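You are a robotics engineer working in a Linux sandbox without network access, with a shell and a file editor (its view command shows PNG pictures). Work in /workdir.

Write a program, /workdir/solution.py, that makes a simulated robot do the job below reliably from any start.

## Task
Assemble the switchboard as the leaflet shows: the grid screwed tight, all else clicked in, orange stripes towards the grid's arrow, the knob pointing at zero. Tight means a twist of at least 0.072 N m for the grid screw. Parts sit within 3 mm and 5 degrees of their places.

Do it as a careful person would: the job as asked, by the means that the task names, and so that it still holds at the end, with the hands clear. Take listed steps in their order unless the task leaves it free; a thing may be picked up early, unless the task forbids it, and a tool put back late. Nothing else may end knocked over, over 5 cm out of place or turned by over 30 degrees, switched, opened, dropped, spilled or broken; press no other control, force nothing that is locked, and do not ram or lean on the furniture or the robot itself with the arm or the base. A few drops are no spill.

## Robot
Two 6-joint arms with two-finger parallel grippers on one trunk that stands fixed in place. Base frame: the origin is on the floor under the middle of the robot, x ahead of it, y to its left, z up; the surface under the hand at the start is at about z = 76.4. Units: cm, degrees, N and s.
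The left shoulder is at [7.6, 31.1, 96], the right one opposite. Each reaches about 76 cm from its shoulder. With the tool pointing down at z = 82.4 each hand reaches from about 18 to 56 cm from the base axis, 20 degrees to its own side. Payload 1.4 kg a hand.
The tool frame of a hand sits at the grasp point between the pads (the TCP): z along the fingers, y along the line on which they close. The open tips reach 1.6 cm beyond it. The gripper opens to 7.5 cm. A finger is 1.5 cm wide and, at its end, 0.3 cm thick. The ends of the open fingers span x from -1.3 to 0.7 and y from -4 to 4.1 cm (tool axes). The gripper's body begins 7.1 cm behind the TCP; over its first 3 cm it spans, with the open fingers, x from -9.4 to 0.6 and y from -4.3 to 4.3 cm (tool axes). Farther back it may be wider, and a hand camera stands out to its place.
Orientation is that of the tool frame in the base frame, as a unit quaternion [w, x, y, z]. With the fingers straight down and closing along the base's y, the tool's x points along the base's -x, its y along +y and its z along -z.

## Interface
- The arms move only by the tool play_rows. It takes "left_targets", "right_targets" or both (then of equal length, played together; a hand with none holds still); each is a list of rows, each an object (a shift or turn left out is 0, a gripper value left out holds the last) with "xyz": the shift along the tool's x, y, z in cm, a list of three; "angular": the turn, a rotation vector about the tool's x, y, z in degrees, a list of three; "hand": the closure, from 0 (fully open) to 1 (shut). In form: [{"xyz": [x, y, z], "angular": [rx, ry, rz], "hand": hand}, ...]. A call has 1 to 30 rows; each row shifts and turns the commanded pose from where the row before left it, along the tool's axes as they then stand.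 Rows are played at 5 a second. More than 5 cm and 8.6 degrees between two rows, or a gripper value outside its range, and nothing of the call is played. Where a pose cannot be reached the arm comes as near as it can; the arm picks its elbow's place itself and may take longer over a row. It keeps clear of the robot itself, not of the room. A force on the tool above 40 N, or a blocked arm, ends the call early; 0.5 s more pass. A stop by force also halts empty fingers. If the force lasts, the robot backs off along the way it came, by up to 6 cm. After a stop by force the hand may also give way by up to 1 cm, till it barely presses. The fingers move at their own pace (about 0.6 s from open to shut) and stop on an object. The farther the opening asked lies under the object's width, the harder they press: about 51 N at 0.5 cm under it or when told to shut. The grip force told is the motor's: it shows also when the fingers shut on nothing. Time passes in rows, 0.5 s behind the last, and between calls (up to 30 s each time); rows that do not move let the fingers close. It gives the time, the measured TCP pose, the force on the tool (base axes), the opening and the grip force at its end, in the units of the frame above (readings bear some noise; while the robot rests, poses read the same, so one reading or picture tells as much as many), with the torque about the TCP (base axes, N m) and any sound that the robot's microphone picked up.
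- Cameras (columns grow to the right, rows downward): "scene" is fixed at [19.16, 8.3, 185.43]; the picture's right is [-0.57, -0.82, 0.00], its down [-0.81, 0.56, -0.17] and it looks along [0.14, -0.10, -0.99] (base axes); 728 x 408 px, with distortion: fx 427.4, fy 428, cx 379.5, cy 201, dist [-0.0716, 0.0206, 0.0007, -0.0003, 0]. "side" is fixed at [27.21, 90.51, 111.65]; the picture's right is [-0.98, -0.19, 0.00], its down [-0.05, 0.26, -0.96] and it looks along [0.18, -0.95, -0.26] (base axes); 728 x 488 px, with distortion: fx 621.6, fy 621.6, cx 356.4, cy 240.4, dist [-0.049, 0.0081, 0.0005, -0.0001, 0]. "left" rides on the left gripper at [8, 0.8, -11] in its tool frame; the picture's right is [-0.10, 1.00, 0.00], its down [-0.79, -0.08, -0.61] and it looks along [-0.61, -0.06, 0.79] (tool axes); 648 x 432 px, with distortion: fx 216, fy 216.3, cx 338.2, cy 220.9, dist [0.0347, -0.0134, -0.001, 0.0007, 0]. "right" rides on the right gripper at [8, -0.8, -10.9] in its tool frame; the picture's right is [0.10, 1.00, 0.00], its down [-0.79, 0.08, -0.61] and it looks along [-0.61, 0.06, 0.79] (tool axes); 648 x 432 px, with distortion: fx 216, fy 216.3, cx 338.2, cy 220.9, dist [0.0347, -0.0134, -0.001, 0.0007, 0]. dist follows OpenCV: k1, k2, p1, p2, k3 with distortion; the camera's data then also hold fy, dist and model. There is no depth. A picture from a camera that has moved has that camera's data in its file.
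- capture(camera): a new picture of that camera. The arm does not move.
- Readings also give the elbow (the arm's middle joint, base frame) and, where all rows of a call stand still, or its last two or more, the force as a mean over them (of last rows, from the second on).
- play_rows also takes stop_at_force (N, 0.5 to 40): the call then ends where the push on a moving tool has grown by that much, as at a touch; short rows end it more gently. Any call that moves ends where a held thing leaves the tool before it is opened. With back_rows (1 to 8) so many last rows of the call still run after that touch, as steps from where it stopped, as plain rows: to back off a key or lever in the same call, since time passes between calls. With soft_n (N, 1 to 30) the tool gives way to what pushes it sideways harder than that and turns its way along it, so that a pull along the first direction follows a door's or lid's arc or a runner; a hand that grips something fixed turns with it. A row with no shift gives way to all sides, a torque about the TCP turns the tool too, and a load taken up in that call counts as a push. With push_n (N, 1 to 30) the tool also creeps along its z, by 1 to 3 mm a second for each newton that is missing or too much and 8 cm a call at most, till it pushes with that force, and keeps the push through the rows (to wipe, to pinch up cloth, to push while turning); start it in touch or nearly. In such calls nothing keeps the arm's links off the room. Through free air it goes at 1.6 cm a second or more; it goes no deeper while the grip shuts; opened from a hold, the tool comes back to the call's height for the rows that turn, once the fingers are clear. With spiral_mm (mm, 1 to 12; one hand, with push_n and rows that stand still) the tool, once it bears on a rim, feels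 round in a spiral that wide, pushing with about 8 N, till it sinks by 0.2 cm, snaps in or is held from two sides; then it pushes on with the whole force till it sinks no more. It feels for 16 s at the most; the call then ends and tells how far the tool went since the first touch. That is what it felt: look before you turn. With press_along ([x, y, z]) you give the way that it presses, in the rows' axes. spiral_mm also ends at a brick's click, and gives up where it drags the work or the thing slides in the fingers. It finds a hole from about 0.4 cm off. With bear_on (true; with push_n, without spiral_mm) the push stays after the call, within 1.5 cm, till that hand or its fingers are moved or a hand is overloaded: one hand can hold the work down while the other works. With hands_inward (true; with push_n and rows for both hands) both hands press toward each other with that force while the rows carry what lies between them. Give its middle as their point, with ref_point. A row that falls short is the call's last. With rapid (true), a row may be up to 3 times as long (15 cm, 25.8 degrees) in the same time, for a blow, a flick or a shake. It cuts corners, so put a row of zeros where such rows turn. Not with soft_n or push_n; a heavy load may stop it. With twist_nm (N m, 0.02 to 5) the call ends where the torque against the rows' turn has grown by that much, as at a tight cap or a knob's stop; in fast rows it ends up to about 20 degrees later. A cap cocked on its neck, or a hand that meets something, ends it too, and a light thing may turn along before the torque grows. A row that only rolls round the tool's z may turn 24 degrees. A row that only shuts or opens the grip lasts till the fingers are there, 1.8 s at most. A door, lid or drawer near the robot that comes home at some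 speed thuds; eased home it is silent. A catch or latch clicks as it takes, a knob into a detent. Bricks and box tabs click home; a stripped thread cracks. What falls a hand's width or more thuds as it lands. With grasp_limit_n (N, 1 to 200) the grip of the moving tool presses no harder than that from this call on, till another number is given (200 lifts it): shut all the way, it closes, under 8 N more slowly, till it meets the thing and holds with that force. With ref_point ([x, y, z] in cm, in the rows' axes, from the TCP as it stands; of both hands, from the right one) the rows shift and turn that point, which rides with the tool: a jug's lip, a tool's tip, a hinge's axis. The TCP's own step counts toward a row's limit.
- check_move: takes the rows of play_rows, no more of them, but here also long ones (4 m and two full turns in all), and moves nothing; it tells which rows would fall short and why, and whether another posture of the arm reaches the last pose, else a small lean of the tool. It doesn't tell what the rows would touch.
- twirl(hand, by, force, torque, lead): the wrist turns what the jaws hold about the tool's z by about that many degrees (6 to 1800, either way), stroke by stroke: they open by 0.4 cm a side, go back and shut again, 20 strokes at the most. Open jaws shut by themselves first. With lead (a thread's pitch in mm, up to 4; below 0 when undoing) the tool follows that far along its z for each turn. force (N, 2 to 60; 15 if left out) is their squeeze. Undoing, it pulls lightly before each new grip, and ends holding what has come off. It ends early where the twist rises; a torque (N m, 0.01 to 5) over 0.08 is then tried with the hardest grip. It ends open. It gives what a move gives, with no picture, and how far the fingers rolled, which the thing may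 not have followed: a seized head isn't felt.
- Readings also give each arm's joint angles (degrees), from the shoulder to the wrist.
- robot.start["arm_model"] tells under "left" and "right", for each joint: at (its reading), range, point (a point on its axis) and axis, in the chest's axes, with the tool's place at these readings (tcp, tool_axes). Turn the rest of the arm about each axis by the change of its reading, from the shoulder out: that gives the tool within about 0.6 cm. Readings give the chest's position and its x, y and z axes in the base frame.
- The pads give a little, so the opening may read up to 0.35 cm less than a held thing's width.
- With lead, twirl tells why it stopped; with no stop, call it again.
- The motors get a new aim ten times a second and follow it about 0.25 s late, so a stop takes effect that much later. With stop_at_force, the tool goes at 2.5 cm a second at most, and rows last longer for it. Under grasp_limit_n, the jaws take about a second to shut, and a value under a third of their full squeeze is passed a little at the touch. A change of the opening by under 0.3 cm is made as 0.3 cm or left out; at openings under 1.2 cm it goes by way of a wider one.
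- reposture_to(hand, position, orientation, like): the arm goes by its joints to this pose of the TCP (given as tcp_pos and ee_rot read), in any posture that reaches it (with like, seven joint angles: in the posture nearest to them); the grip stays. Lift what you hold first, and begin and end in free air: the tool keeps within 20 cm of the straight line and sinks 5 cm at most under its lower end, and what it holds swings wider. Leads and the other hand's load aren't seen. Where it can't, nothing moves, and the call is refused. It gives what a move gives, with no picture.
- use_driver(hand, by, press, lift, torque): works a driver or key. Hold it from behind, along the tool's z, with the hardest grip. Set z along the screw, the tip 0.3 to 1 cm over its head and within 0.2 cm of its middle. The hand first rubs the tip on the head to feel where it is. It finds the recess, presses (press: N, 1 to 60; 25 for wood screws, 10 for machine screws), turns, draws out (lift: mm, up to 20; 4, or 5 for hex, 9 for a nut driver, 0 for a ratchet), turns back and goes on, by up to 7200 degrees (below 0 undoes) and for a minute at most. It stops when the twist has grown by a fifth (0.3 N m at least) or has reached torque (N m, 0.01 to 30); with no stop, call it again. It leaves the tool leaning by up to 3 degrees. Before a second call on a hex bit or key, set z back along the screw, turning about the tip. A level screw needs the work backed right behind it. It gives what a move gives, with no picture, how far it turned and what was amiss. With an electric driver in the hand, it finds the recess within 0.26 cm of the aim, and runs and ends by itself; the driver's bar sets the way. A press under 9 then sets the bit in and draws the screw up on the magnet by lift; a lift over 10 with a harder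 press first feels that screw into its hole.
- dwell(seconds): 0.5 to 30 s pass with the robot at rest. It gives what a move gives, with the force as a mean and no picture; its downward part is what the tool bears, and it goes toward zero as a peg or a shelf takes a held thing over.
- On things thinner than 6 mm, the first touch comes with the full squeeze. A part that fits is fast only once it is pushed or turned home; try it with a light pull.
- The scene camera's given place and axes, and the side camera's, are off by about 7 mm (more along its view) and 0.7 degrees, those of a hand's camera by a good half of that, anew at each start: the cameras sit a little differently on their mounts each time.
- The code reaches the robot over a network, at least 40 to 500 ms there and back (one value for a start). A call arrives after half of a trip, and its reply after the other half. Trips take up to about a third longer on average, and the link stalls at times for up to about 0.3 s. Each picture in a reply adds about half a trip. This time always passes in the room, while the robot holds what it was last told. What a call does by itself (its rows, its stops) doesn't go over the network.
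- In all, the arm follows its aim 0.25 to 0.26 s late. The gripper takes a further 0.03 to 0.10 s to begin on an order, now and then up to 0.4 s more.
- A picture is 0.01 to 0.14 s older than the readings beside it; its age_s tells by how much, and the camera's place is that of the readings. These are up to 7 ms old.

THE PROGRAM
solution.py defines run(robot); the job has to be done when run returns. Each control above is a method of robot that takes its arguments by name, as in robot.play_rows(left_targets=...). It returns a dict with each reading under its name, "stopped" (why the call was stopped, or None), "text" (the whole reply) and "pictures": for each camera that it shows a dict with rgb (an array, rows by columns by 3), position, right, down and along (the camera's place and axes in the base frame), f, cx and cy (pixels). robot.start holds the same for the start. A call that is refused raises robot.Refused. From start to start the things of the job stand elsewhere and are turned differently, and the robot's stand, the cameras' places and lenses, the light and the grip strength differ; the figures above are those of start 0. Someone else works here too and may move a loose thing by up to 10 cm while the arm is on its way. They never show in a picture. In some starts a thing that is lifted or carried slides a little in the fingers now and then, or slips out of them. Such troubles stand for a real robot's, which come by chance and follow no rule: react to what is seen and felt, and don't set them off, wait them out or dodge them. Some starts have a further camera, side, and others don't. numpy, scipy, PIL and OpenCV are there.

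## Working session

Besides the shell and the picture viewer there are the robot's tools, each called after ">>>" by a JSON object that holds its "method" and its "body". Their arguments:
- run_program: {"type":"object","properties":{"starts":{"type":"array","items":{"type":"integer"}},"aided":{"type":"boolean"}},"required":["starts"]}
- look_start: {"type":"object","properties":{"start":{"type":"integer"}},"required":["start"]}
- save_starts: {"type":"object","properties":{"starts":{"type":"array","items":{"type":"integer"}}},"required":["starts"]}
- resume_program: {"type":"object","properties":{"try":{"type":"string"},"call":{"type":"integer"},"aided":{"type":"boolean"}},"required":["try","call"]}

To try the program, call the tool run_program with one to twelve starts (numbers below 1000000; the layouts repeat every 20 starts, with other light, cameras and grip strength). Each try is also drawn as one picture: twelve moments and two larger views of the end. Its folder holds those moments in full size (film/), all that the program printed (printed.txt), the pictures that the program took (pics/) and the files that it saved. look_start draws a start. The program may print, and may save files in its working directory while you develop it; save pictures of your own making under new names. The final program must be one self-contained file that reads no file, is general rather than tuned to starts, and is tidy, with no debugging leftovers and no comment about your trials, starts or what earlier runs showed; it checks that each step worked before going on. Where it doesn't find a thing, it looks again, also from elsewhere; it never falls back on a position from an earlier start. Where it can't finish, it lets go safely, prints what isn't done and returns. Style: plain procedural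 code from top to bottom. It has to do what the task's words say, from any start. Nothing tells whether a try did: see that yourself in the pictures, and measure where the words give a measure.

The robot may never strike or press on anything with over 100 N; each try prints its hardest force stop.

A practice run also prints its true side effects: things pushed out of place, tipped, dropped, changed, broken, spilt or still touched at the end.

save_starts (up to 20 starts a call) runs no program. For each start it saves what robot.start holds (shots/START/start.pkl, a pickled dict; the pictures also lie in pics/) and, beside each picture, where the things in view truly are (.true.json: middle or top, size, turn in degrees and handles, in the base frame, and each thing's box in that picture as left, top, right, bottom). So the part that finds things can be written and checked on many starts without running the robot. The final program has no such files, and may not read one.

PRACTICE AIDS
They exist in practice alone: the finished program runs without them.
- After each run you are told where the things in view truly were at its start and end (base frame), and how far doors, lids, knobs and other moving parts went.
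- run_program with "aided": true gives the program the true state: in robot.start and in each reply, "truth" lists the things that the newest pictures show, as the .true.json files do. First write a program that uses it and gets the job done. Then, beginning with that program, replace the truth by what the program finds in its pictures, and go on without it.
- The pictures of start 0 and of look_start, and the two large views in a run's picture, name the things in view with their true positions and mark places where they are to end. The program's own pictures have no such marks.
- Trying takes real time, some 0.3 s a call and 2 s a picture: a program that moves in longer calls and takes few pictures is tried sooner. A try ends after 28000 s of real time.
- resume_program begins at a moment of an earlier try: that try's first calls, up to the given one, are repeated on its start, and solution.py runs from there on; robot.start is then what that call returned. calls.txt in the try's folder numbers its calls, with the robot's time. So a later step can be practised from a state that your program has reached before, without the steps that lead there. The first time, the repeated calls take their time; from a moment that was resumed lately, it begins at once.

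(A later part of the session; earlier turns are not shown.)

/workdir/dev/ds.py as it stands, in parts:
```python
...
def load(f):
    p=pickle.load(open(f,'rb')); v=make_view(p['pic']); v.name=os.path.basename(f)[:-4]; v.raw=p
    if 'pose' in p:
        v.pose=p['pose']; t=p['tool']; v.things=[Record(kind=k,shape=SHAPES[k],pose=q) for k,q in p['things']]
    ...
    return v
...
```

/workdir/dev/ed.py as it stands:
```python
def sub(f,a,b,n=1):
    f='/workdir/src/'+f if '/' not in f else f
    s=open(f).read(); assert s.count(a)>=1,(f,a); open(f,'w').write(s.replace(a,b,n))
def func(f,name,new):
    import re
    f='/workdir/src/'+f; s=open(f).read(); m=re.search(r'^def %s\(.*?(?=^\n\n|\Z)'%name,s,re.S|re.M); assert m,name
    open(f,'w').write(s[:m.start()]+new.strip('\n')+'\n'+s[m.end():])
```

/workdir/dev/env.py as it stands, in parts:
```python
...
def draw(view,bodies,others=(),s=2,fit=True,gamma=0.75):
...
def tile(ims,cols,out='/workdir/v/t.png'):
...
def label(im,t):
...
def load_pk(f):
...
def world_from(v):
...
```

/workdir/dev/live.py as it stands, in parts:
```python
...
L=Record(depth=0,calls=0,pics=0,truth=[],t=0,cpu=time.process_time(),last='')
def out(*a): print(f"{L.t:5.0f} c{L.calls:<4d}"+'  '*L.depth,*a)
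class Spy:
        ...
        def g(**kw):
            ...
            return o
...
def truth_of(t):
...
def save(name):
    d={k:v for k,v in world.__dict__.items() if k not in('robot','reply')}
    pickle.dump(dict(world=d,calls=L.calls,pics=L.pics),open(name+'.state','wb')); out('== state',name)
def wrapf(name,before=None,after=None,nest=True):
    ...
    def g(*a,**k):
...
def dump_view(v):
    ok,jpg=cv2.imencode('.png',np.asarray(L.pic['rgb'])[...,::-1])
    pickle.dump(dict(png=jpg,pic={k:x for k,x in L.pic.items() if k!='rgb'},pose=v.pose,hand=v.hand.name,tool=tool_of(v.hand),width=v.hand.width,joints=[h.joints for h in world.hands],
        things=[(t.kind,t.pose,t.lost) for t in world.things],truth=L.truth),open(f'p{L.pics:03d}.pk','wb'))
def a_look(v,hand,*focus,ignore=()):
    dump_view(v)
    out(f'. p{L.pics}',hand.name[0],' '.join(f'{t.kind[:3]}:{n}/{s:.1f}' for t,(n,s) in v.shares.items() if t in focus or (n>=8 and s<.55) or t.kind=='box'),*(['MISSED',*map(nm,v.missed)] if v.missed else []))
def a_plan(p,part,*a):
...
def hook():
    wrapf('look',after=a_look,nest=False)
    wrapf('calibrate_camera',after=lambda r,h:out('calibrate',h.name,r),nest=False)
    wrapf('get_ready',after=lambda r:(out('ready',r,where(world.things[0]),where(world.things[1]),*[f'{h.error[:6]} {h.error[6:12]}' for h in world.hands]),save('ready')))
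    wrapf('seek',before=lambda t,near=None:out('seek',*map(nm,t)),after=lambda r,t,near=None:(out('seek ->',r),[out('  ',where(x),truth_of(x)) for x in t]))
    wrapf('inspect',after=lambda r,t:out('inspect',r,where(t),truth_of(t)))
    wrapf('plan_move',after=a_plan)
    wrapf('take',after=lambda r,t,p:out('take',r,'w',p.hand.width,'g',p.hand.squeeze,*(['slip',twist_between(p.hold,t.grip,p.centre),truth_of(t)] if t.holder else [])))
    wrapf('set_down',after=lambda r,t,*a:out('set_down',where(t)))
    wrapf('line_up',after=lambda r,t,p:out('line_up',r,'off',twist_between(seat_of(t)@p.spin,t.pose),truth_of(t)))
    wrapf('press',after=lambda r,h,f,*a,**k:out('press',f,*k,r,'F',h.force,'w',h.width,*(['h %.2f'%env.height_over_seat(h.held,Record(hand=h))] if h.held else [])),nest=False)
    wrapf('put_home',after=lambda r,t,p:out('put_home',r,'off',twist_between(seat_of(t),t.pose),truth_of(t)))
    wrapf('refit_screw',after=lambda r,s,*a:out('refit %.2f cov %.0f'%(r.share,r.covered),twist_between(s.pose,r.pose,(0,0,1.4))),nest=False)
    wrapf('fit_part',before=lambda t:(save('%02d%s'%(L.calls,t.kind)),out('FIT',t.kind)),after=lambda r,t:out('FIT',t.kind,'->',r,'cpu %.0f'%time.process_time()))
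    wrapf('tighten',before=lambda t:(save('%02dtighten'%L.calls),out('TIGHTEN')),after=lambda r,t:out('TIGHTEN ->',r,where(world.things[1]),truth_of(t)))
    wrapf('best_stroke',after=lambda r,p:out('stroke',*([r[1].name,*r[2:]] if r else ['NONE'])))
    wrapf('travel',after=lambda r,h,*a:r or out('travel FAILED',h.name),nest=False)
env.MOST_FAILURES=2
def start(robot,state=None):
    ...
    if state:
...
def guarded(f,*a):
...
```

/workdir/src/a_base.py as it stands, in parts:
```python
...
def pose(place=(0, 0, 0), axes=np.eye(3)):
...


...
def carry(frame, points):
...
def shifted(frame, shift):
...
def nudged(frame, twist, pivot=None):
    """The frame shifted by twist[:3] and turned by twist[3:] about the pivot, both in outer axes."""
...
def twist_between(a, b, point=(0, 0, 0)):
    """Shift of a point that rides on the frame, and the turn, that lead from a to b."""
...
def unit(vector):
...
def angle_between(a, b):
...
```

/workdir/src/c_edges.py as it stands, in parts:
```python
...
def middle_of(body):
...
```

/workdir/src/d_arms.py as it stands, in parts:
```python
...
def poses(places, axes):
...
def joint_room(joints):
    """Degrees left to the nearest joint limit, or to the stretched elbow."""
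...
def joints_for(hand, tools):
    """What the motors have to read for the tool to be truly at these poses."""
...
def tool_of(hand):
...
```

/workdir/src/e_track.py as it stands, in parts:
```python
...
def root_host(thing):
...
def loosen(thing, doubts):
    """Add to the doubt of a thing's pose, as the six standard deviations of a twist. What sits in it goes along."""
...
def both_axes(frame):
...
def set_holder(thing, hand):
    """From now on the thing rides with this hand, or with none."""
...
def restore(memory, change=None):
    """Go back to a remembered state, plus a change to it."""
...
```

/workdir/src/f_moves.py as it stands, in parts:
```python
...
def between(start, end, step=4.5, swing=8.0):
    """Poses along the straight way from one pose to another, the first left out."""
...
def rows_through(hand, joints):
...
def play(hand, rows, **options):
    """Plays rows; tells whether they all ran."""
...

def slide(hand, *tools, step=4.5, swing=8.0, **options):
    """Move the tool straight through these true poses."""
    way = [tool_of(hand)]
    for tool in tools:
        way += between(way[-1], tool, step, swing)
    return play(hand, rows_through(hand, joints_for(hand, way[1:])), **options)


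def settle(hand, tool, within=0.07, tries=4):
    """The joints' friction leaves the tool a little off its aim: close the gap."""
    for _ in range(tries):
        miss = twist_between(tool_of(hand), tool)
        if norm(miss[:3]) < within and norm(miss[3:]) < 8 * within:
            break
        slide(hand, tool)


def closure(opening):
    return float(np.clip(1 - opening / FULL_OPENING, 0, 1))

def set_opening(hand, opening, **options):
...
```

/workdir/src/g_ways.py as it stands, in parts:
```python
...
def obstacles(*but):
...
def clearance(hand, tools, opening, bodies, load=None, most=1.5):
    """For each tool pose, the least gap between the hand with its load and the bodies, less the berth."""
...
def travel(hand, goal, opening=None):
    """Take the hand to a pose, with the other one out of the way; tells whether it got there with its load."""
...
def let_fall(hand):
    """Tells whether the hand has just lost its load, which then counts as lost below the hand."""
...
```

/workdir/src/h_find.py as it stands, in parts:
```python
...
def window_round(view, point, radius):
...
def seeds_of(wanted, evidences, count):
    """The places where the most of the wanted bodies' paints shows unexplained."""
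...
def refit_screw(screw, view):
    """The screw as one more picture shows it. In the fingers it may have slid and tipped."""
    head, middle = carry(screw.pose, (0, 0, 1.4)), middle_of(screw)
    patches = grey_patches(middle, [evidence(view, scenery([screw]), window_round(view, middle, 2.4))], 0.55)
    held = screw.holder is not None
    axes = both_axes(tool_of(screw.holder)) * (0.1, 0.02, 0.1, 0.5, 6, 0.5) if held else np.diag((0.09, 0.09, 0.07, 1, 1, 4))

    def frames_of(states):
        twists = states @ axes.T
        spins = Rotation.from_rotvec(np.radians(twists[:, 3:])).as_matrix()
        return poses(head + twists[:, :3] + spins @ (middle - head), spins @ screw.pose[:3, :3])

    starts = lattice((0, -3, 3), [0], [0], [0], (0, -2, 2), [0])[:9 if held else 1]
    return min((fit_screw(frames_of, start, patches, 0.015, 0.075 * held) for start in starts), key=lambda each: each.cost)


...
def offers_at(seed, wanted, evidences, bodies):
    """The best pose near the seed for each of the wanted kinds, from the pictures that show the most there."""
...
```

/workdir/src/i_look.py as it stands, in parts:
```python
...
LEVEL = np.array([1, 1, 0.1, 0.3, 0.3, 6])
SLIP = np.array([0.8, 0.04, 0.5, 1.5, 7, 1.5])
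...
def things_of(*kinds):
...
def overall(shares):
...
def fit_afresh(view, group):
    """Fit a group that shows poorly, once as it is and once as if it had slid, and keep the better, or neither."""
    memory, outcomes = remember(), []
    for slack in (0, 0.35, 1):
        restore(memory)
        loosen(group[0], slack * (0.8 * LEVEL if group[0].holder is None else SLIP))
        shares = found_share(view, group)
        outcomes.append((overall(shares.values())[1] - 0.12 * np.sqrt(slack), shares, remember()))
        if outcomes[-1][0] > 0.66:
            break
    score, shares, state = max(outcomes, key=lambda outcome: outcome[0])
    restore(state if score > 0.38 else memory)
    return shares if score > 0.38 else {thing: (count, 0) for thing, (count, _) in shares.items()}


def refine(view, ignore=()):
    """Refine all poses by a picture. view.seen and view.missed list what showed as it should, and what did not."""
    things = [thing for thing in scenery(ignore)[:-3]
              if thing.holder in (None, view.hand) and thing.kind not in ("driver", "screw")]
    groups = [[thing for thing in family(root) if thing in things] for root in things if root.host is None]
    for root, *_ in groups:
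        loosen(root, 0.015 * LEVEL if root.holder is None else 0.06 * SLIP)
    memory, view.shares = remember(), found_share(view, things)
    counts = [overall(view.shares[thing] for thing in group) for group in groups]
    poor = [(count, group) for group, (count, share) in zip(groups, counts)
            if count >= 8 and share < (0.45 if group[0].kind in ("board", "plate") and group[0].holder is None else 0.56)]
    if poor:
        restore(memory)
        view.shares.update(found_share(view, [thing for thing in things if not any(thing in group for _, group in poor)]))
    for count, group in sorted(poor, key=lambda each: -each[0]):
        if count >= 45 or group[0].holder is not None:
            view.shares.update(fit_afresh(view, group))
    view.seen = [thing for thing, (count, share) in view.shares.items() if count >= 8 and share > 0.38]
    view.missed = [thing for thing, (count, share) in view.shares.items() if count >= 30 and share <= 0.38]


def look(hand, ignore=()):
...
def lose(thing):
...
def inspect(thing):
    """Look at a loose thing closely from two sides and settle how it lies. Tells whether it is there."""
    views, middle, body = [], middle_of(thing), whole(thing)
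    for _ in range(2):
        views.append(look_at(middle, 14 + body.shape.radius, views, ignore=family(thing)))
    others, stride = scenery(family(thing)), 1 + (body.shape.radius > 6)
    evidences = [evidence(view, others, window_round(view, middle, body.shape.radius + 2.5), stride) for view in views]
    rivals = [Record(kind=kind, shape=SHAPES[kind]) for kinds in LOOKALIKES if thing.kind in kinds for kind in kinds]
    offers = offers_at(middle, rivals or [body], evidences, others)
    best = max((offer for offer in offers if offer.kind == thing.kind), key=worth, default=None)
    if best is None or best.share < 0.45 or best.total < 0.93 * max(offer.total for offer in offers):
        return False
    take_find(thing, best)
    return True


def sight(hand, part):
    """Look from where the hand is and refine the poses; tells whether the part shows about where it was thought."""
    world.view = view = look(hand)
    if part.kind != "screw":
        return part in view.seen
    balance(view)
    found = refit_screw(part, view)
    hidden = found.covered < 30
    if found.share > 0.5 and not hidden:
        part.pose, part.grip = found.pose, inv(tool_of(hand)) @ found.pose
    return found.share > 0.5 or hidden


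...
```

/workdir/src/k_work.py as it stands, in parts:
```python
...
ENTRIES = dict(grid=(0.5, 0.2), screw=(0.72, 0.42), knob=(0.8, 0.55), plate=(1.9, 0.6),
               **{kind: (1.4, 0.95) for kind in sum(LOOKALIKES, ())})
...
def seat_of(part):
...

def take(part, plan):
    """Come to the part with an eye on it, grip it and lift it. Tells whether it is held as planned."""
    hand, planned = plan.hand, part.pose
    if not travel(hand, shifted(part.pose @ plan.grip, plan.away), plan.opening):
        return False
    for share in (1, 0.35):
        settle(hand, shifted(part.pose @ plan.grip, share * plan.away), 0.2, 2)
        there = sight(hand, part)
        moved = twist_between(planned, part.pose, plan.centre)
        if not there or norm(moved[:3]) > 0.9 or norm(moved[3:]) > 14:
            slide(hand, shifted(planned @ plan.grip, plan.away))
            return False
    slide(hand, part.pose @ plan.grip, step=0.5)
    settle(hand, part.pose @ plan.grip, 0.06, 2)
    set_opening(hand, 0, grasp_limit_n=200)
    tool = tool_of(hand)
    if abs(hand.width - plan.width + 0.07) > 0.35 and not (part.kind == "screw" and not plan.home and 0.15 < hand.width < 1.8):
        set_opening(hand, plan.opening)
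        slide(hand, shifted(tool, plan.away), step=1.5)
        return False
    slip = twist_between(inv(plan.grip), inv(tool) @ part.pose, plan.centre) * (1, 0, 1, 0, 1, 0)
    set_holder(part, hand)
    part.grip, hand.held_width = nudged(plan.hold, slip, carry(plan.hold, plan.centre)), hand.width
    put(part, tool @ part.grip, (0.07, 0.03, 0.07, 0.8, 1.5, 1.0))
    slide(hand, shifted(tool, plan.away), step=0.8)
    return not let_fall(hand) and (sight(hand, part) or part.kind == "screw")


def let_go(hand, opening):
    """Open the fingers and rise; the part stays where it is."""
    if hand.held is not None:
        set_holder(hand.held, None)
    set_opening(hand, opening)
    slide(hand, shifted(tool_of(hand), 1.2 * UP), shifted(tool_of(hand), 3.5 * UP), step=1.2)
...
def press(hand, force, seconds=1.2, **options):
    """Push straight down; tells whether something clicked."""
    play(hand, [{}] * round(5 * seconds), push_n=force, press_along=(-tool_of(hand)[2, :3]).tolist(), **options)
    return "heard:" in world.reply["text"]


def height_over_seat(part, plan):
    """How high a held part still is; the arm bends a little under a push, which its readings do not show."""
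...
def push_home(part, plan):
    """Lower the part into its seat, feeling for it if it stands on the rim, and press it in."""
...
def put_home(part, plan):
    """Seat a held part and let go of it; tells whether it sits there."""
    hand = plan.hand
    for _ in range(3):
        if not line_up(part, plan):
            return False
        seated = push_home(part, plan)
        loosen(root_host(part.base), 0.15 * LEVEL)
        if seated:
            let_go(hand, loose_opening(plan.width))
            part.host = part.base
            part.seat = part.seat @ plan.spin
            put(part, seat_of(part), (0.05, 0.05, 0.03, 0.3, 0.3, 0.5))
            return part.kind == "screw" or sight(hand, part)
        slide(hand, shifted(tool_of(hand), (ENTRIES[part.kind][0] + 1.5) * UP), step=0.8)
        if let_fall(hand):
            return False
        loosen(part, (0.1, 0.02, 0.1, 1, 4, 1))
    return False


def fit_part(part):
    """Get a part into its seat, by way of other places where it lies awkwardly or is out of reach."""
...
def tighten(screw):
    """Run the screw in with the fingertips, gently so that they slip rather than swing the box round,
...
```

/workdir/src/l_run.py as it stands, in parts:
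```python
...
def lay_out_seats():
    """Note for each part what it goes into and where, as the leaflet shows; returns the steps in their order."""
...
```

View /workdir/v/t.png

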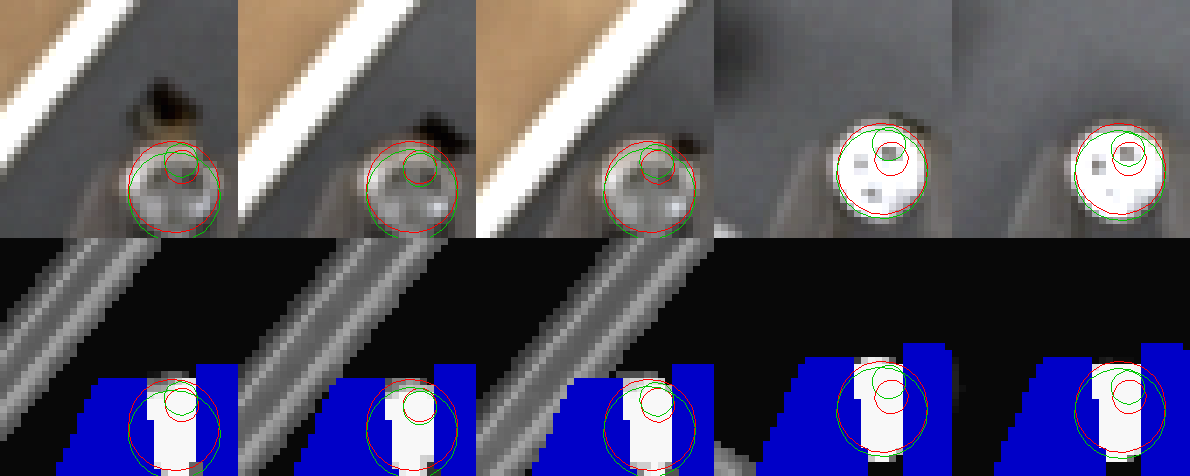

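```bash
cd /workdir/dev && python - <<'E'
from ed import *
sub('h_find.py','''    held = screw.holder is not None
    axes = both_axes(tool_of(screw.holder)) * (0.1, 0.02, 0.1, 0.5, 6, 0.5) if held else np.diag((0.09, 0.09, 0.07, 1, 1, 4))
''','''    held, tip_shows = screw.holder is not None, angle_between(screw.pose[:3, 2], view.pose[:3, 3] - head) > 20
    axes = np.diag((0.09, 0.09, 0.07, 1, 1, 4 * tip_shows))
    if held:
        axes = both_axes(tool_of(screw.holder)) * (0.1, 0.02, 0.1, 2 * tip_shows, 4 * tip_shows, 0.5 * tip_shows)
''')
func('f_moves.py','slide','''
def slide(hand, *tools, step=4.5, swing=8.0, **options):
    """Move the tool straight through these true poses, unless that would stretch the arm; tells whether it got there."""
    way = [tool_of(hand)]
    for tool in tools:
        way += between(way[-1], tool, step, swing)
    joints, world.stop = joints_for(hand, way[1:]), ""
    if joint_room(joints[-1]) < min(-2, joint_room(hand.joints) - 0.5):
        return False
    return play(hand, rows_through(hand, joints), **options)
''')
func('f_moves.py','settle','''
def settle(hand, tool, within=0.07, tries=4):
    """The joints' friction leaves the tool a little off its aim: close the gap. Tells whether nothing was in the way."""
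    for _ in range(tries):
        miss = twist_between(tool_of(hand), tool)
        if norm(miss[:3]) < within and norm(miss[3:]) < 8 * within:
            break
        if not slide(hand, tool) or norm(hand.force) > 22:
            return False
    return True
''')
func('k_work.py','take','''
def take(part, plan):
    """Come to the part with an eye on it, grip it and lift it. Tells whether it is held as planned."""
    hand, planned = plan.hand, part.pose

    def aim(share):
        tools = [part.pose @ plan.grip, shifted(planned @ plan.grip, twist_between(planned, part.pose, plan.centre)[:3])]
        return shifted(tools[int(joint_room(joints_for(hand, tools[0])) < 0.5)], share * plan.away)

    def come(share):
        if not settle(hand, aim(share), 0.2, 2) or not sight(hand, part):
            return False
        moved = twist_between(planned, part.pose, plan.centre)
        return norm(moved[:3]) < 0.9 and norm(moved[3:]) < 14

    if not travel(hand, aim(1), plan.opening):
        return False
    if not (come(1) and come(0.35) and slide(hand, aim(0), step=0.5) and settle(hand, aim(0), 0.06, 2)):
        slide(hand, shifted(planned @ plan.grip, plan.away))
        return False
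    set_opening(hand, 0, grasp_limit_n=200)
    tool = tool_of(hand)
    if abs(hand.width - plan.width + 0.07) > 0.35 and not (part.kind == "screw" and not plan.home and 0.15 < hand.width < 1.8):
        set_opening(hand, plan.opening)
        slide(hand, shifted(tool, plan.away), step=1.5)
        return False
    slip = twist_between(inv(plan.grip), inv(tool) @ part.pose, plan.centre) * (1, 0, 1, 0, 1, 0)
    set_holder(part, hand)
    part.grip, hand.held_width = nudged(plan.hold, slip, carry(plan.hold, plan.centre)), hand.width
    put(part, tool @ part.grip, (0.07, 0.03, 0.07, 0.8, 1.5, 1.0))
    slide(hand, shifted(tool, plan.away), step=0.8)
    return not let_fall(hand) and (part.kind == "screw" or sight(hand, part))
''')
func('k_work.py','line_up','''
def feel_tip(screw, plan):
    """Touch the grid beside the hole with a screw's tip, which tells how far it stands out of the fingers."""
    hand = plan.hand
    slide(hand, shifted(tool_of(hand), screw.base.pose[:3, 0]))
    press(hand, 4)
    screw.pose = shifted(screw.pose, np.clip(ENTRIES["screw"][0] - height_over_seat(screw, plan), -0.6, 0.6) * UP)
    screw.grip = inv(tool_of(hand)) @ screw.pose
    slide(hand, shifted(tool_of(hand), 0.8 * UP))


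def line_up(part, plan):
    """Bring a held part right over its seat. Tells whether both showed and the grip still allows it to go in."""
    hand, entry, box = plan.hand, ENTRIES[part.kind][0], root_host(part.base)

    def aim(height):
        return shifted(seat_of(part) @ plan.spin, height * UP) @ inv(part.grip)

    def in_sight():
        shown = not let_fall(hand) and sight(hand, part)
        if box in world.view.missed or part.base in world.view.missed:
            lose(box)
        return shown and not box.lost

    # A large part hides its seat, so it first stands a little aside.
    aside = unit(aim(0)[:3, 0] * (1, 1, 0)) * (part.shape.radius > 6)
    outlooks = poses(aim(entry + 3)[:3, 3] - np.outer((5, 2.5, 0), aside), aim(0)[:3, :3])
    handy = (joint_room(joints_for(hand, outlooks)) > 2) & (clearance(hand, outlooks, hand.width, obstacles(), part, 3) > 0.8)
    if not travel(hand, outlooks[np.argmax(handy | [0, 0, 1])]) or not in_sight():
        return False
    if not slide(hand, aim(entry + 2.2), aim(entry + 0.7)):
        return False
    if part.kind == "screw":
        feel_tip(part, plan)
    for index in range(4):
        if not settle(hand, aim(entry + 0.4), 0.05, 3) or not in_sight():
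            return False
        miss = twist_between(part.pose, shifted(seat_of(part) @ plan.spin, (entry + 0.4) * UP))
        if norm(miss[:2]) < 0.05 + 0.015 * index and norm(miss[3:]) < (5 if part.kind == "screw" else 0.8):
            break
    lowest = aim(ENTRIES[part.kind][1] - 0.1 if part.kind == "screw" else 0.1)
    return (joint_room(joints_for(hand, lowest)) > 0 and norm(miss[:2]) < 0.25
            and clearance(hand, lowest[None], hand.width, obstacles(part))[0] > -0.15)
''')
E
python - <<'E'
from ed import *
f='/workdir/dev/live.py'
sub(f,'''def a_look(v,hand,*focus,ignore=()):
    dump_view(v)
    out(f'. p{L.pics}',hand.name[0],' '.join(f'{t.kind[:3]}:{n}/{s:.1f}' for t,(n,s) in v.shares.items() if t in focus or (n>=8 and s<.55) or t.kind=='box'),*(['MISSED',*map(nm,v.missed)] if v.missed else []))''',
'''def b_look(v,ignore=()):
    L.before=pickle.dumps(dict(world={k:x for k,x in world.__dict__.items() if k not in('robot','reply','view','things')},things=[{k:x for k,x in t.__dict__.items() if k in('kind','pose','slot','grip','lost')}|dict(host=t.host and world.things.index(t.host),holder=t.holder and t.holder.name) for t in world.things],ignore=[world.things.index(t) for t in ignore]))
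def a_look(r,v,ignore=()):
    dump_view(v)
    out(f'. p{L.pics}',v.hand.name[0],' '.join(f'{t.kind[:3]}:{n}/{s:.1f}' for t,(n,s) in v.shares.items() if t.holder or (n>=30 and s<.45)),*(['MISSED',*map(nm,v.missed)] if v.missed else []))
def a_afresh(r,v,g):
    d=twist_between(L.was,g[0].pose,g[0].shape.middle)
    if norm(d[:3])>.15 or norm(d[3:])>1.5: out('afresh',g[0].kind,d,'%d/%.2f'%overall(r.values()))''')
sub(f,"things=[(t.kind,t.pose,t.lost) for t in world.things],truth","things=[(t.kind,t.pose,t.lost) for t in world.things],before=L.before,shares=[(t.kind,t.holder is not None,*x) for t,x in v.shares.items()],truth")
sub(f,"wrapf('look',after=a_look,nest=False)","wrapf('refine',before=b_look,after=a_look,nest=False); wrapf('fit_afresh',before=lambda v,g:setattr(L,'was',g[0].pose),after=a_afresh,nest=False)")
sub(f,"if k not in('robot','reply')}","if k not in('robot','reply','view')}")
sub(f,"    wrapf('travel'","    wrapf('feel_tip',after=lambda r,t,p:out('felt',truth_of(t)))\n    wrapf('travel'")
E
cat > /workdir/solution.py <<'E'
import sys; sys.path.insert(0,'/workdir/dev')
from live import *
def go(spy):
    P=lay_out_seats()
    for p in P[:3]:
        if not env.fit_part(p): return
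    save('screws')
def run(robot): guarded(go,start(robot,'/workdir/runs/018_start3/found.state'))
E
sed -i "s/'\. p\[0-9\]+ \[lr\]/XX/" ../lg; cat ../lg | tail -1
```

```text
if [ -n "$V" ]; then cat $f; else grep -v -E ' \. p[0-9]+ [lr]( [a-z]{3}:[0-9]+/(0\.[6-9]|1\.0))* ?$' $f; fi | sed -E 's/ +/ /g; s/\[ /[/g; s/ \]/]/g' | cut -c1-${W:-220}
```

>>> {"method": "resume_program", "body": {"try": "018_start3", "call": 54, "aided": true}}

```text
start 3: the program ran to its end; ended at 443 s after 189 calls; force stops 0; side effects: none; picture: runs/022_start3/film.png
truly, at the start (base frame, cm): surface box middle [39.5, 2.0, 79.1], turned -90.0 degrees; module grid middle [53.0, 26.5, 78.8], turned -90.0 degrees; grid screw middle [58.5, -2.8, 78.1], turned -90.0 degrees; grid screw middle [62.7, -11.0, 77.2], turned -62.0 degrees; rocker switch module middle [38.0, 17.0, 79.0], turned -90.0 degrees; rocker switch module middle [38.0, 22.8, 79.0], turned -90.0 degrees; rocker switch module middle [38.0, 28.6, 79.0], turned -90.0 degrees; rocker switch module middle [38.0, 34.4, 79.0], turned -90.0 degrees; red indicator module middle [26.5, -14.4, 78.2], turned 180.0 degrees; black fuse module middle [31.3, -21.6, 78.5], turned 144.0 degrees; three-pin module middle [32.6, -29.6, 78.7], turned -84.0 degrees; fan regulator module middle [39.5, -25.4, 79.1], turned -95.0 degrees; regulator knob middle [39.8, -18.9, 78.1], turned -14.0 degrees; face plate middle [53.5, -23.5, 78.7], turned -90.0 degrees; switchboard kit board middle [45.0, 2.0, 77.2], turned -90.0 degrees; cross screwdriver middle [52.5, 1.9, 78.8], turned -90.0 degrees
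truly, at the end (base frame, cm): surface box middle [40.0, 2.5, 79.1], turned -89.0 degrees; module grid middle [40.0, 2.5, 81.1], turned -90.0 degrees; grid screw middle [40.0, -5.3, 81.0], turned -108.0 degrees; grid screw middle [39.9, 10.3, 81.0], turned 126.0 degrees; rocker switch module middle [38.0, 17.0, 79.0], turned -90.0 degrees; rocker switch module middle [38.0, 22.8, 79.0], turned -90.0 degrees; rocker switch module middle [38.0, 28.6, 79.0], turned -90.0 degrees; rocker switch module middle [38.0, 34.4, 79.0], turned -90.0 degrees; red indicator module middle [26.5, -14.4, 78.2], turned 180.0 degrees; black fuse module middle [31.3, -21.6, 78.5], turned 144.0 degrees; three-pin module middle [32.6, -29.6, 78.7], turned -84.0 degrees; fan regulator module middle [39.5, -25.4, 79.1], turned -95.0 degrees; regulator knob middle [39.8, -18.9, 78.1], turned -14.0 degrees; face plate middle [53.5, -23.5, 78.7], turned -90.0 degrees; switchboard kit board middle [45.0, 2.0, 77.2], turned -90.0 degrees; cross screwdriver middle [52.5, 2.0, 78.8], turned -89.0 degrees
truly, parts that move: right tool box catch turns from 0 (shut) to 100 (open) degrees: 0 at the start, 0 to 0 on the way, 0 at the end
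```

```bash
cd /workdir && ./lg 022
```

```text
 0 c54 == state 54grid
 0 c54 FIT grid
 117 c59 inspect True grid[52.0, 26.9, 78.8] yaw 0 tilt 0 TRUE d[-0.02 0.1 -0.14] yaw 0 tilt 0
 117 c59 plan left HOME cost 1.0 tilt 6 hold 6 w1.3 open 2.9 pad [0.15 1.35] away [0. 0. 3.5]
 131 c69 take True w 1.31 g 50.6 slip [0. 0. -0.02 0.3 -0.13 0.1] TRUE d[0.02 0.08 -0.25] yaw 0 tilt 0
 144 c80 line_up True off [0.03 0.01 0.89 0.05 0.08 -0.28] TRUE d[-0.03 -0. 0.07] yaw 0 tilt 0
 148 c82 press 4 False F [0.21 -0.9 2.81] w 1.29 h -0.06
 151 c85 put_home True off [0.09 0.09 -0.01 0.18 -0.04 -0.04] TRUE d[0.01 0.01 0.07] yaw 0 tilt 0
 151 c85 FIT grid -> True cpu 6
 151 c85 == state 85screw
 151 c85 FIT screw
 164 c90 inspect True screw[61.8, -10.5, 77.3] yaw -175 tilt 178 TRUE d[-0.06 -0.09 0.01] yaw 28 tilt 180
 164 c90 plan right stage cost 7.4 tilt 38 hold 140 w0.3 open 2.0 pad [0.4 1.22] away [0. 0. 3.5] rest [33.1 -11.08 77.48] 78
 174 c93 refit 0.75 cov 44 [0.03 -0.02 0.02 -0.08 -0.06 0.05]
 177 c96 refit 0.46 cov 7 [-0.05 0.03 -0.06 -0.01 0.03 0.]
 184 c101 take True w 0.27 g 50.8 slip [-0.14 0. -0.01 0. -0.12 0.] TRUE d[0.37 -0.17 0.03] yaw 18 tilt 179
 188 c103 refit 0.07 cov 6 [0.22 -0.24 0.06 2.39 2.06 -0.03]
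 196 c108 set_down screw[32.6, -10.5, 77.6] yaw -48 tilt 78
 201 c112 inspect True screw[32.9, -11.0, 78.2] yaw 113 tilt 175 TRUE d[0.08 -0.36 -0.38] yaw -50 tilt 78
 201 c112 plan right stage cost 7.4 tilt 24 hold 152 w0.3 open 2.0 pad [0.1 1.08] away [0. 0. 3.5] rest [31.15 17.22 77.46] 78
 218 c115 refit 0.59 cov 66 [-0.13 -0.02 0. -0.16 0.15 0.26]
 221 c117 refit 0.59 cov 86 [0.01 0. -0.01 -0.29 0.17 0.35]
 229 c122 take True w 0.78 g 51.2 slip [0.07 0. 0.01 0. -0.23 -0.] TRUE d[-0.07 -0.58 -0.4] yaw -50 tilt 78
 233 c124 afresh rocker [-0.1 -0.18 -0.01 0.01 0.07 -0.81] 48/0.79
 233 c124 refit 0.43 cov 57 [0.04 0.16 0.06 4.9 1.48 0.7]
 240 c128 set_down screw[31.1, 18.0, 77.6] yaw -14 tilt 78
 252 c133 inspect True screw[30.9, 18.5, 77.6] yaw 88 tilt 77 TRUE d[-0. 0.01 0.04] yaw -93 tilt 78
 252 c133 plan left stage cost 5.0 tilt 3 hold 80 w0.8 open 2.4 pad [0.4 1.22] away [0. 0. 3.5] rest [31.31 17.26 77.46] 78
 259 c136 refit 0.79 cov 112 [-0.06 -0.06 0. 0.12 0. -0.49]
 261 c138 refit 0.79 cov 134 [0. 0. -0. -0.08 -0.01 0.59]
 269 c143 take True w 0.78 g 51.0 slip [-0.14 0. 0.09 -0. -0.79 -0.] TRUE d[0.08 0.07 -0.05] yaw -95 tilt 79
 270 c145 refit 0.78 cov 128 [0.02 -0.06 -0. 4.24 0.93 0.11]
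 278 c150 set_down screw[31.1, 18.0, 77.6] yaw 108 tilt 78
 284 c154 inspect True screw[31.2, 17.9, 77.7] yaw 108 tilt 75 TRUE d[-0.06 0. -0.] yaw -75 tilt 78
 284 c154 plan left HOME cost 1.6 tilt 51 hold 24 w0.8 open 2.4 pad [0.52 1.42] away [0. 0. 3.5]
 293 c156 refit 0.76 cov 99 [-0.05 -0.06 0.07 -0.13 0.03 -0.]
 296 c159 . p56 l box:33/0.4
 296 c159 refit 0.87 cov 95 [-0.04 0.07 -0.01 0.5 0.02 -0.]
 303 c164 take True w 0.78 g 51.3 slip [-0.01 0. -0.04 0. -0.02 0.] TRUE d[0.04 -0.07 -0.1] yaw -78 tilt 78
 307 c166 refit 0.72 cov 81 [0.04 0.04 -0.04 0. 0. 0.]
 313 c169 press 4 False F [-0.89 -0.34 3.36] w 0.78 h 0.87
 314 c170 felt TRUE d[-0.1 -0.25 -0.06] yaw -135 tilt 4
 317 c174 refit 0.73 cov 90 [-0.02 -0.03 0.02 0. 0. 0.]
 320 c177 refit 0.73 cov 92 [0. 0. 0.01 0. 0. 0.]
 320 c177 line_up True off [-0.03 -0.02 1.11 -0.03 0.15 -0.18] TRUE d[0.05 -0.07 0.] yaw -135 tilt 5
 325 c179 press 4 False F [-0.77 -0.71 3.39] w 0.76 h -0.04
 327 c181 put_home True off [0. 0. 0. 0. -0. -0.] TRUE d[-0.09 -0.1 0.02] yaw -145 tilt 0
 327 c181 FIT screw -> True cpu 37
 327 c181 == state 181screw
 327 c181 FIT screw
 330 c183 afresh box [0.24 0.07 0.06 -0. 0.17 0.13] 587/0.60
 341 c186 . p61 r gri:179/0.1 MISSED grid
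 341 c186 inspect True screw[57.6, -2.4, 78.2] yaw 0 tilt 1 TRUE d[0.03 -0.03 0.01] yaw 0 tilt 0
 341 c186 plan right HOME cost 2.6 tilt 27 hold 28 w0.8 open 2.4 pad [0.15 1.35] away [0. 0. 3.5]
 354 c190 refit 0.66 cov 104 [0.02 0.02 0.01 -0.12 0.54 0.03]
 357 c193 refit 0.58 cov 112 [-0.01 -0.04 -0.05 -0.27 0.52 0.08]
 364 c198 take True w 0.78 g 50.9 slip [0.2 0. 0.03 -0. 0.16 -0.] TRUE d[0.04 -0.06 -0.01] yaw 0 tilt 0
 366 c200 afresh knob [0.01 -0.08 -0. 0.06 0.08 -3.81] 77/0.84
 366 c200 refit 0.41 cov 188 [-0.15 -0.09 -0.1 -5.84 10.59 0.14]
 366 c200 line_up False off [-0.24 -0.22 3.83 0.07 0.54 -0.24] TRUE d[0.06 0.04 0.08] yaw 0 tilt 2
 366 c200 put_home False off [-0.24 -0.22 3.83 0.07 0.54 -0.24] TRUE d[0.06 0.04 0.08] yaw 0 tilt 2
 372 c202 refit 0.69 cov 149 [-0.05 0.04 -0.07 13.61 6.6 0.19]
 379 c206 set_down screw[31.1, -10.5, 77.7] yaw 50 tilt 78
 386 c210 . p67 r gri:436/0.4
 386 c210 inspect True screw[30.8, -10.3, 77.7] yaw 126 tilt 76 TRUE d[-0.12 -0.17 0.13] yaw 114 tilt 78
 386 c210 plan left HOME cost 2.0 tilt 48 hold 28 w0.8 open 2.4 pad [0.52 1.42] away [0. 0. 3.5]
 402 c214 refit 0.77 cov 102 [-0.08 -0.14 0.09 -0.21 -0.05 0.]
 404 c216 refit 0.86 cov 96 [-0.02 0.03 0. -0.19 -0.19 0.]
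 411 c221 take True w 0.78 g 51.1 slip [0.13 0. 0. 0. 0.07 0.] TRUE d[0.05 -0.04 -0.01] yaw 113 tilt 79
 416 c223 refit 0.83 cov 103 [0.03 0.02 0.04 0. 0. 0.]
 422 c226 press 4 False F [-1.02 0.3 2.59] w 0.78 h 0.74
 423 c227 felt TRUE d[-0.26 -0.17 -0.05] yaw -17 tilt 1
 426 c231 . p71 l gri:643/0.4
 426 c231 refit 0.80 cov 91 [-0.02 -0.01 0.02 0. 0. 0.]
 431 c235 refit 0.79 cov 89 [-0.01 -0.01 0. 0. 0. 0.]
 435 c239 . p73 l gri:645/0.4
 435 c239 refit 0.80 cov 93 [0. 0. 0.01 0. 0. 0.]
 435 c239 line_up True off [0. -0.05 1.17 -0.07 -0.17 0.] TRUE d[-0.07 -0.14 -0.06] yaw -16 tilt 2
 440 c241 press 4 False F [-1.11 0.67 3.13] w 0.78 h 0.25
 442 c243 put_home True off [0. 0. 0. 0. -0. -0.] TRUE d[-0.22 -0.09 0.01] yaw -19 tilt 0
 442 c243 FIT screw -> True cpu 59
 442 c243 == state screws
 442 c243 END cpu 59 pics 73
```

```bash
cd /workdir/dev && cat > st.py <<'E'
from env import *
import collections
S=collections.defaultdict(list)
for r in sys.argv[1:]:
  for f in glob.glob(f'/workdir/runs/{r}*/p*.pk'):
    for k,h,n,s in pickle.load(open(f,'rb')).get('shares',[]):
        if n>=45: S[k+'*'*h].append(s)
for k,v in S.items(): print(k,len(v),np.percentile(v,[5,20,50,80]).round(2))
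E
python st.py 022; V=1 ../lg 022 | grep -E "c1(09|10|11|12) "; cat > pz.py <<'E'
# pz.py RUN START kind radius n n n : zoom on the thing of that kind nearest to the picture's middle
from env import *
d=glob.glob(f'/workdir/runs/{sys.argv[1]}*start{sys.argv[2]}')[0]; ims=[]; R=float(sys.argv[4]); N=int(os.environ.get('N',300))
for n in sys.argv[5:]:
    v=load_pk(f'{d}/p{int(n):03d}.pk'); world_from(v); B=[b for b in world.things if b.kind==sys.argv[3]]
    b=min(B,key=lambda b:norm(middle_of(b)-carry(v.pose,(0,0,14)))); w=window_round(v,middle_of(b),R); s=N/(w[1]-w[0]).max()
    im=draw(v,[] if os.environ.get('RAW') else v.bodies,v.robot,s) if not os.environ.get('RAW') else cv2.resize((255*(np.clip(v.rgb[...,::-1],0,255)/255)**.75).astype('u1'),None,fx=s,fy=s,interpolation=cv2.INTER_CUBIC)
    a,c=np.maximum(w[0]*s,0).astype(int); ims.append(label(im[c:c+N,a:a+N],n))
tile(ims,int(os.environ.get('C',4)))
E
RAW=1 python pz.py 022 3 screw 2 43 44 45 46
```

```text
board 45 [0.75 0.86 0.94 0.99]
box 36 [0.7  0.86 0.93 0.99]
plate 19 [0.61 0.81 0.96 0.98]
grid 30 [0.42 0.47 0.78 0.83]
rocker 53 [0.64 0.79 0.86 0.92]
regulator 10 [0.77 0.86 0.95 0.97]
knob 13 [0.71 0.82 0.84 0.92]
socket 9 [0.89 0.93 0.97 0.98]
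grid* 4 [0.8  0.82 0.86 0.89]
indicator 13 [0.49 0.55 0.71 0.8 ]
fuse 9 [0.65 0.72 0.81 0.84]
 198 c110 . p43 r 
 201 c112 . p44 r 
 201 c112 inspect True screw[32.9, -11.0, 78.2] yaw 113 tilt 175 TRUE d[0.08 -0.36 -0.38] yaw -50 tilt 78
 201 c112 plan right stage cost 7.4 tilt 24 hold 152 w0.3 open 2.0 pad [0.1 1.08] away [0. 0. 3.5] rest [31.15 17.22 77.46] 78
```

View /workdir/v/t.png

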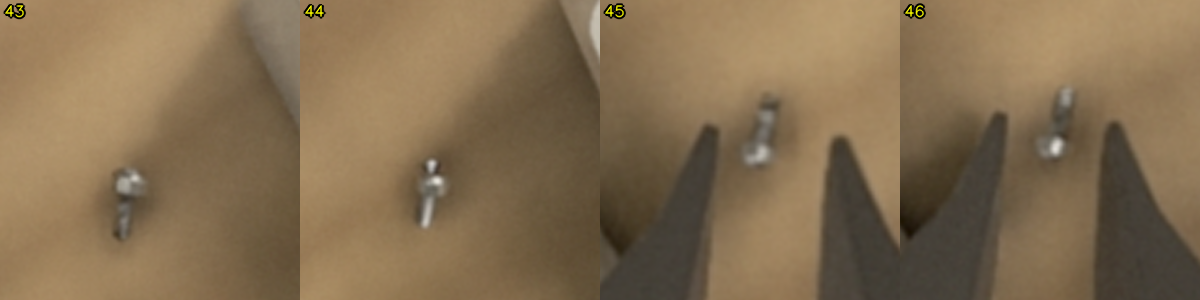

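```bash
cd /workdir/dev && python - <<'E'
from ed import *
sub('i_look.py','''        loosen(group[0], slack * (0.8 * LEVEL if group[0].holder is None else SLIP))
''','''        loosen(group[0], slack * (0.8 * LEVEL if group[0].holder is None else SLIP))
        for part in group[1:]:
            loosen(part, 0.12 * slack * LEVEL)
''')
sub('i_look.py','for slack in (0, 0.35, 1):','for slack in (0, 0.4, 1):')
sub('i_look.py','0.12 * np.sqrt(slack), shares','0.08 * np.sqrt(slack), shares')
sub('i_look.py','if outcomes[-1][0] > 0.66:','if outcomes[-1][0] > 0.72:')
sub('i_look.py','''    restore(state if score > 0.38 else memory)
    return shares if score > 0.38 else''','''    restore(state if score > 0.42 else memory)
    return shares if score > 0.42 else''')
sub('i_look.py','''    poor = [(count, group) for group, (count, share) in zip(groups, counts)
            if count >= 8 and share < (0.45 if group[0].kind in ("board", "plate") and group[0].holder is None else 0.56)]''',
'''    poor = [(count, group) for group, (count, share) in zip(groups, counts)
            if count >= 8 and share < 0.64 or any(view.shares[thing][0] > 150 and view.shares[thing][1] < 0.6 for thing in group)]''')
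sub('i_look.py','''    offers = offers_at(middle, rivals or [body], evidences, others)
''','''    seeds = seeds_of([body], evidences, 1) if thing.kind == "screw" else []
    offers = offers_at(seeds[0] if seeds else middle, rivals or [body], evidences, others)
''')
sub('i_look.py','''    hidden = found.covered < 30
    if found.share > 0.5 and not hidden:
        part.pose, part.grip = found.pose, inv(tool_of(hand)) @ found.pose
    return found.share > 0.5 or hidden''','''    hidden, held = found.covered < 30, part.holder is not None
    if found.share > (0.65 if held else 0.5) and not hidden:
        part.pose, part.grip = found.pose, inv(tool_of(hand)) @ found.pose
    return found.share > 0.5 or hidden or held''')
sub('k_work.py','''        sight(hand, part)
        lowest''','''        look(hand)
        lowest''')
sub('k_work.py','''    """Push straight down; tells whether something clicked."""
''','''    """Push straight down on the work, which may shift under it; tells whether something clicked."""
    loosen(things_of("box")[0], 0.2 * LEVEL)
    loosen(things_of("grid")[0], 0.05 * LEVEL * (things_of("grid")[0].host is not None))
''')
sub('k_work.py','''        seated = push_home(part, plan)
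        loosen(root_host(part.base), 0.15 * LEVEL)
        if seated:
''','''        if push_home(part, plan):
''')
sub('/workdir/dev/live.py',"    wrapf('travel'","    wrapf('set_opening',after=lambda r,h,o,**k:L.get('v') and o==0 and out('shut',h.width,h.squeeze),nest=False)\n    wrapf('travel'")
sub('/workdir/dev/live.py',"L.get('v')","L.__dict__.get('v')")
E
cat > /workdir/solution.py <<'E'
import sys; sys.path.insert(0,'/workdir/dev')
from live import *
def go(spy):
    s=things_of('screw')[0]; n=[0]
    def a(r,h,*t,**k):
        if k.get('swing')==8.4 and h.width<1.2:
            T=[(x['centre'],x['yaw']) for x in L.truth if x['name'] in('grid screw','surface box')]
            out('turn',r,'w',h.width,'g',h.squeeze,'F',h.force,'T',h.torque,*T)
    wrapf('slide',after=a,nest=False)
    env.tighten(s)
def run(robot): guarded(go,start(robot,'/workdir/runs/022_start3/screws.state'))
E
```

```text
(no output)
```

>>> {"method": "resume_program", "body": {"try": "022_start3", "call": 243, "aided": true}}

```text
start 3: the program ran to its end; ended at 619 s after 73 calls; force stops 0; side effects: none; picture: runs/023_start3/film.png
truly, at the start (base frame, cm): surface box middle [39.5, 2.0, 79.1], turned -90.0 degrees; module grid middle [53.0, 26.5, 78.8], turned -90.0 degrees; grid screw middle [58.5, -2.8, 78.1], turned -90.0 degrees; grid screw middle [62.7, -11.0, 77.2], turned -62.0 degrees; rocker switch module middle [38.0, 17.0, 79.0], turned -90.0 degrees; rocker switch module middle [38.0, 22.8, 79.0], turned -90.0 degrees; rocker switch module middle [38.0, 28.6, 79.0], turned -90.0 degrees; rocker switch module middle [38.0, 34.4, 79.0], turned -90.0 degrees; red indicator module middle [26.5, -14.4, 78.2], turned 180.0 degrees;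 black fuse module middle [31.3, -21.6, 78.5], turned 144.0 degrees; three-pin module middle [32.6, -29.6, 78.7], turned -84.0 degrees; fan regulator module middle [39.5, -25.4, 79.1], turned -95.0 degrees; regulator knob middle [39.8, -18.9, 78.1], turned -14.0 degrees; face plate middle [53.5, -23.5, 78.7], turned -90.0 degrees; switchboard kit board middle [45.0, 2.0, 77.2], turned -90.0 degrees; cross screwdriver middle [52.5, 1.9, 78.8], turned -90.0 degrees
truly, at the end (base frame, cm): surface box middle [37.1, 3.2, 79.1], turned -112.0 degrees; module grid middle [37.1, 3.1, 81.1], turned -112.0 degrees; grid screw middle [34.2, -4.1, 81.0], turned -130.0 degrees; grid screw middle [40.0, 10.4, 80.6], turned 178.0 degrees; rocker switch module middle [38.0, 17.0, 79.0], turned -90.0 degrees; rocker switch module middle [38.0, 22.8, 79.0], turned -90.0 degrees; rocker switch module middle [38.0, 28.6, 79.0], turned -90.0 degrees; rocker switch module middle [38.0, 34.4, 79.0], turned -90.0 degrees; red indicator module middle [26.5, -14.4, 78.2], turned 180.0 degrees; black fuse module middle [31.3, -21.6, 78.5], turned 144.0 degrees; three-pin module middle [32.6, -29.6, 78.7], turned -84.0 degrees; fan regulator module middle [39.5, -25.4, 79.1], turned -95.0 degrees; regulator knob middle [39.8, -18.9, 78.1], turned -14.0 degrees; face plate middle [53.5, -23.5, 78.7], turned -90.0 degrees; switchboard kit board middle [45.0, 2.0, 77.2], turned -90.0 degrees; cross screwdriver middle [52.5, 2.0, 78.8], turned -89.0 degrees
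truly, parts that move: right tool box catch turns from 0 (shut) to 100 (open) degrees: 0 at the start, 0 to 0 on the way, 0 at the end
```

```bash
cd /workdir && ./lg 023
```

```text
 0 c243 == state 243tighten
 0 c243 TIGHTEN
 0 c243 stroke left 7 79.78054903669121 -140.2194509633088
 464 c252 turn True w 0.8 g 25.9 F [0.2 0.3 1.] T [-0.02 0.03 0.04] ([40.0, 2.7, 79.1], -90.0) ([40.0, -5.1, 81.0], -108.0) ([40.0, 10.5, 80.9], -93.0)
 485 c261 turn True w 0.8 g 20.9 F [-0.4 0.2 0.4] T [0.03 -0.06 0.03] ([39.9, 2.8, 79.1], -91.0) ([39.8, -5.0, 81.0], -109.0) ([40.0, 10.6, 80.9], 50.0)
 505 c269 turn True w 0.8 g 20.4 F [0.6 0.3 3.7] T [-0.07 -0.03 0.02] ([39.9, 3.0, 79.1], -92.0) ([39.7, -4.8, 81.0], -110.0) ([40.1, 10.8, 80.8], -167.0)
 525 c277 turn True w 0.8 g 20.6 F [-0.8 0. -0.1] T [-0.02 -0.04 0.06] ([39.6, 2.8, 79.1], -93.0) ([39.2, -5.0, 81.0], -112.0) ([40.1, 10.6, 80.8], -27.0)
 546 c286 turn True w 0.8 g 19.9 F [-0.1 1. 0.5] T [0. -0.03 0.05] ([39.6, 2.9, 79.1], -95.0) ([38.9, -4.8, 81.0], -113.0) ([40.2, 10.7, 80.7], 114.0)
 556 c290 afresh box [-0.05 0.18 0.02 -0.1 0.19 -1.32] 672/0.86
 568 c295 turn True w 0.8 g 19.9 F [2.3 -0.1 1.7] T [0.01 0. 0.] ([39.4, 2.9, 79.1], -95.0) ([38.8, -4.9, 81.0], -113.0) ([40.1, 10.7, 80.7], -104.0)
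 588 c303 turn True w 0.82 g 21.1 F [-0.6 0.8 0.6] T [0. 0. 0.01] ([39.5, 2.9, 79.1], -95.0) ([38.8, -4.8, 81.0], -113.0) ([40.1, 10.7, 80.6], 37.0)
 610 c312 turn True w 0.8 g 35.6 F [1.4 -0.8 -0.4] T [0.02 -0.03 0.01] ([37.1, 3.2, 79.1], -112.0) ([34.2, -4.1, 81.0], -130.0) ([40.0, 10.4, 80.6], 178.0)
 619 c316 . p83 l box:145/0.0 gri:410/0.0 MISSED box grid
 619 c316 TIGHTEN -> False box[38.5, 3.2, 79.2] yaw -5 tilt 0 TRUE d[0.01 -0.07 -0.38] yaw -75 tilt 0
 619 c316 END cpu 9 pics 83
```

```bash
cd /workdir && cat > solution.py <<'E'
import sys; sys.path.insert(0,'/workdir/dev')
from live import *
def go(spy):
    s=things_of('screw')[0]; n=[0]; old=env.slide
    def T(): return [(x['centre'][2],x['yaw']) for x in L.truth if x['name']=='surface box' or x['name']=='grid screw' and x['centre'][1]>5]
    def slide(h,*t,**k):
        if k.get('swing')==8.4 and h.width<1.2:
            n[0]+=1
            if n[0]==7: save('s7')
            if n[0]>=8:
                for i in range(0,len(t),3):
                    r=old(h,*t[i:i+3],swing=3,twist_nm=.05)
                    out('seg',r,h.width,h.squeeze,'F',h.force,'T',h.torque,*T(),'tip z %.2f'%(carry(tool_of(h),(0.1,0,1.62))[2]-carry(s.base.pose,(0,0,.52))[2]))
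                    if not r: n.append(1)
                    if len(n)>5: raise SystemExit
                return True
        return old(h,*t,**k)
    env.slide=slide
    try: env.tighten(s)
    except SystemExit: pass
def run(robot): guarded(go,start(robot,'/workdir/runs/022_start3/screws.state'))
E
```

```text
(no output)
```

>>> {"method": "resume_program", "body": {"try": "022_start3", "call": 243, "aided": true}}

```text
start 3: the program ran to its end; ended at 790 s after 140 calls; force stops 0; side effects: sb screw1 is still touched; picture: runs/024_start3/film.png
truly, at the start (base frame, cm): surface box middle [39.5, 2.0, 79.1], turned -90.0 degrees; module grid middle [53.0, 26.5, 78.8], turned -90.0 degrees; grid screw middle [58.5, -2.8, 78.1], turned -90.0 degrees; grid screw middle [62.7, -11.0, 77.2], turned -62.0 degrees; rocker switch module middle [38.0, 17.0, 79.0], turned -90.0 degrees; rocker switch module middle [38.0, 22.8, 79.0], turned -90.0 degrees; rocker switch module middle [38.0, 28.6, 79.0], turned -90.0 degrees; rocker switch module middle [38.0, 34.4, 79.0], turned -90.0 degrees; red indicator module middle [26.5, -14.4, 78.2], turned 180.0 degrees; black fuse module middle [31.3, -21.6, 78.5], turned 144.0 degrees; three-pin module middle [32.6, -29.6, 78.7], turned -84.0 degrees; fan regulator module middle [39.5, -25.4, 79.1], turned -95.0 degrees; regulator knob middle [39.8, -18.9, 78.1], turned -14.0 degrees; face plate middle [53.5, -23.5, 78.7], turned -90.0 degrees; switchboard kit board middle [45.0, 2.0, 77.2], turned -90.0 degrees; cross screwdriver middle [52.5, 1.9, 78.8], turned -90.0 degrees
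truly, at the end (base frame, cm): surface box middle [35.7, 3.5, 79.1], turned -124.0 degrees; module grid middle [35.8, 3.4, 81.1], turned -124.0 degrees; grid screw middle [31.4, -2.9, 81.0], turned -142.0 degrees; grid screw middle [40.1, 10.0, 80.5], turned 97.0 degrees; rocker switch module middle [38.0, 17.0, 79.0], turned -90.0 degrees; rocker switch module middle [38.0, 22.8, 79.0], turned -90.0 degrees; rocker switch module middle [38.0, 28.6, 79.0], turned -90.0 degrees; rocker switch module middle [38.0, 34.4, 79.0], turned -90.0 degrees; red indicator module middle [26.4, -14.4, 78.2], turned 180.0 degrees; black fuse module middle [31.3, -21.6, 78.5], turned 144.0 degrees; three-pin module middle [32.6, -29.6, 78.7], turned -84.0 degrees; fan regulator module middle [39.5, -25.4, 79.1], turned -95.0 degrees; regulator knob middle [39.8, -18.9, 78.1], turned -14.0 degrees; face plate middle [53.5, -23.5, 78.7], turned -90.0 degrees; switchboard kit board middle [45.0, 2.0, 77.2], turned -90.0 degrees; cross screwdriver middle [52.5, 2.0, 78.8], turned -89.0 degrees
```

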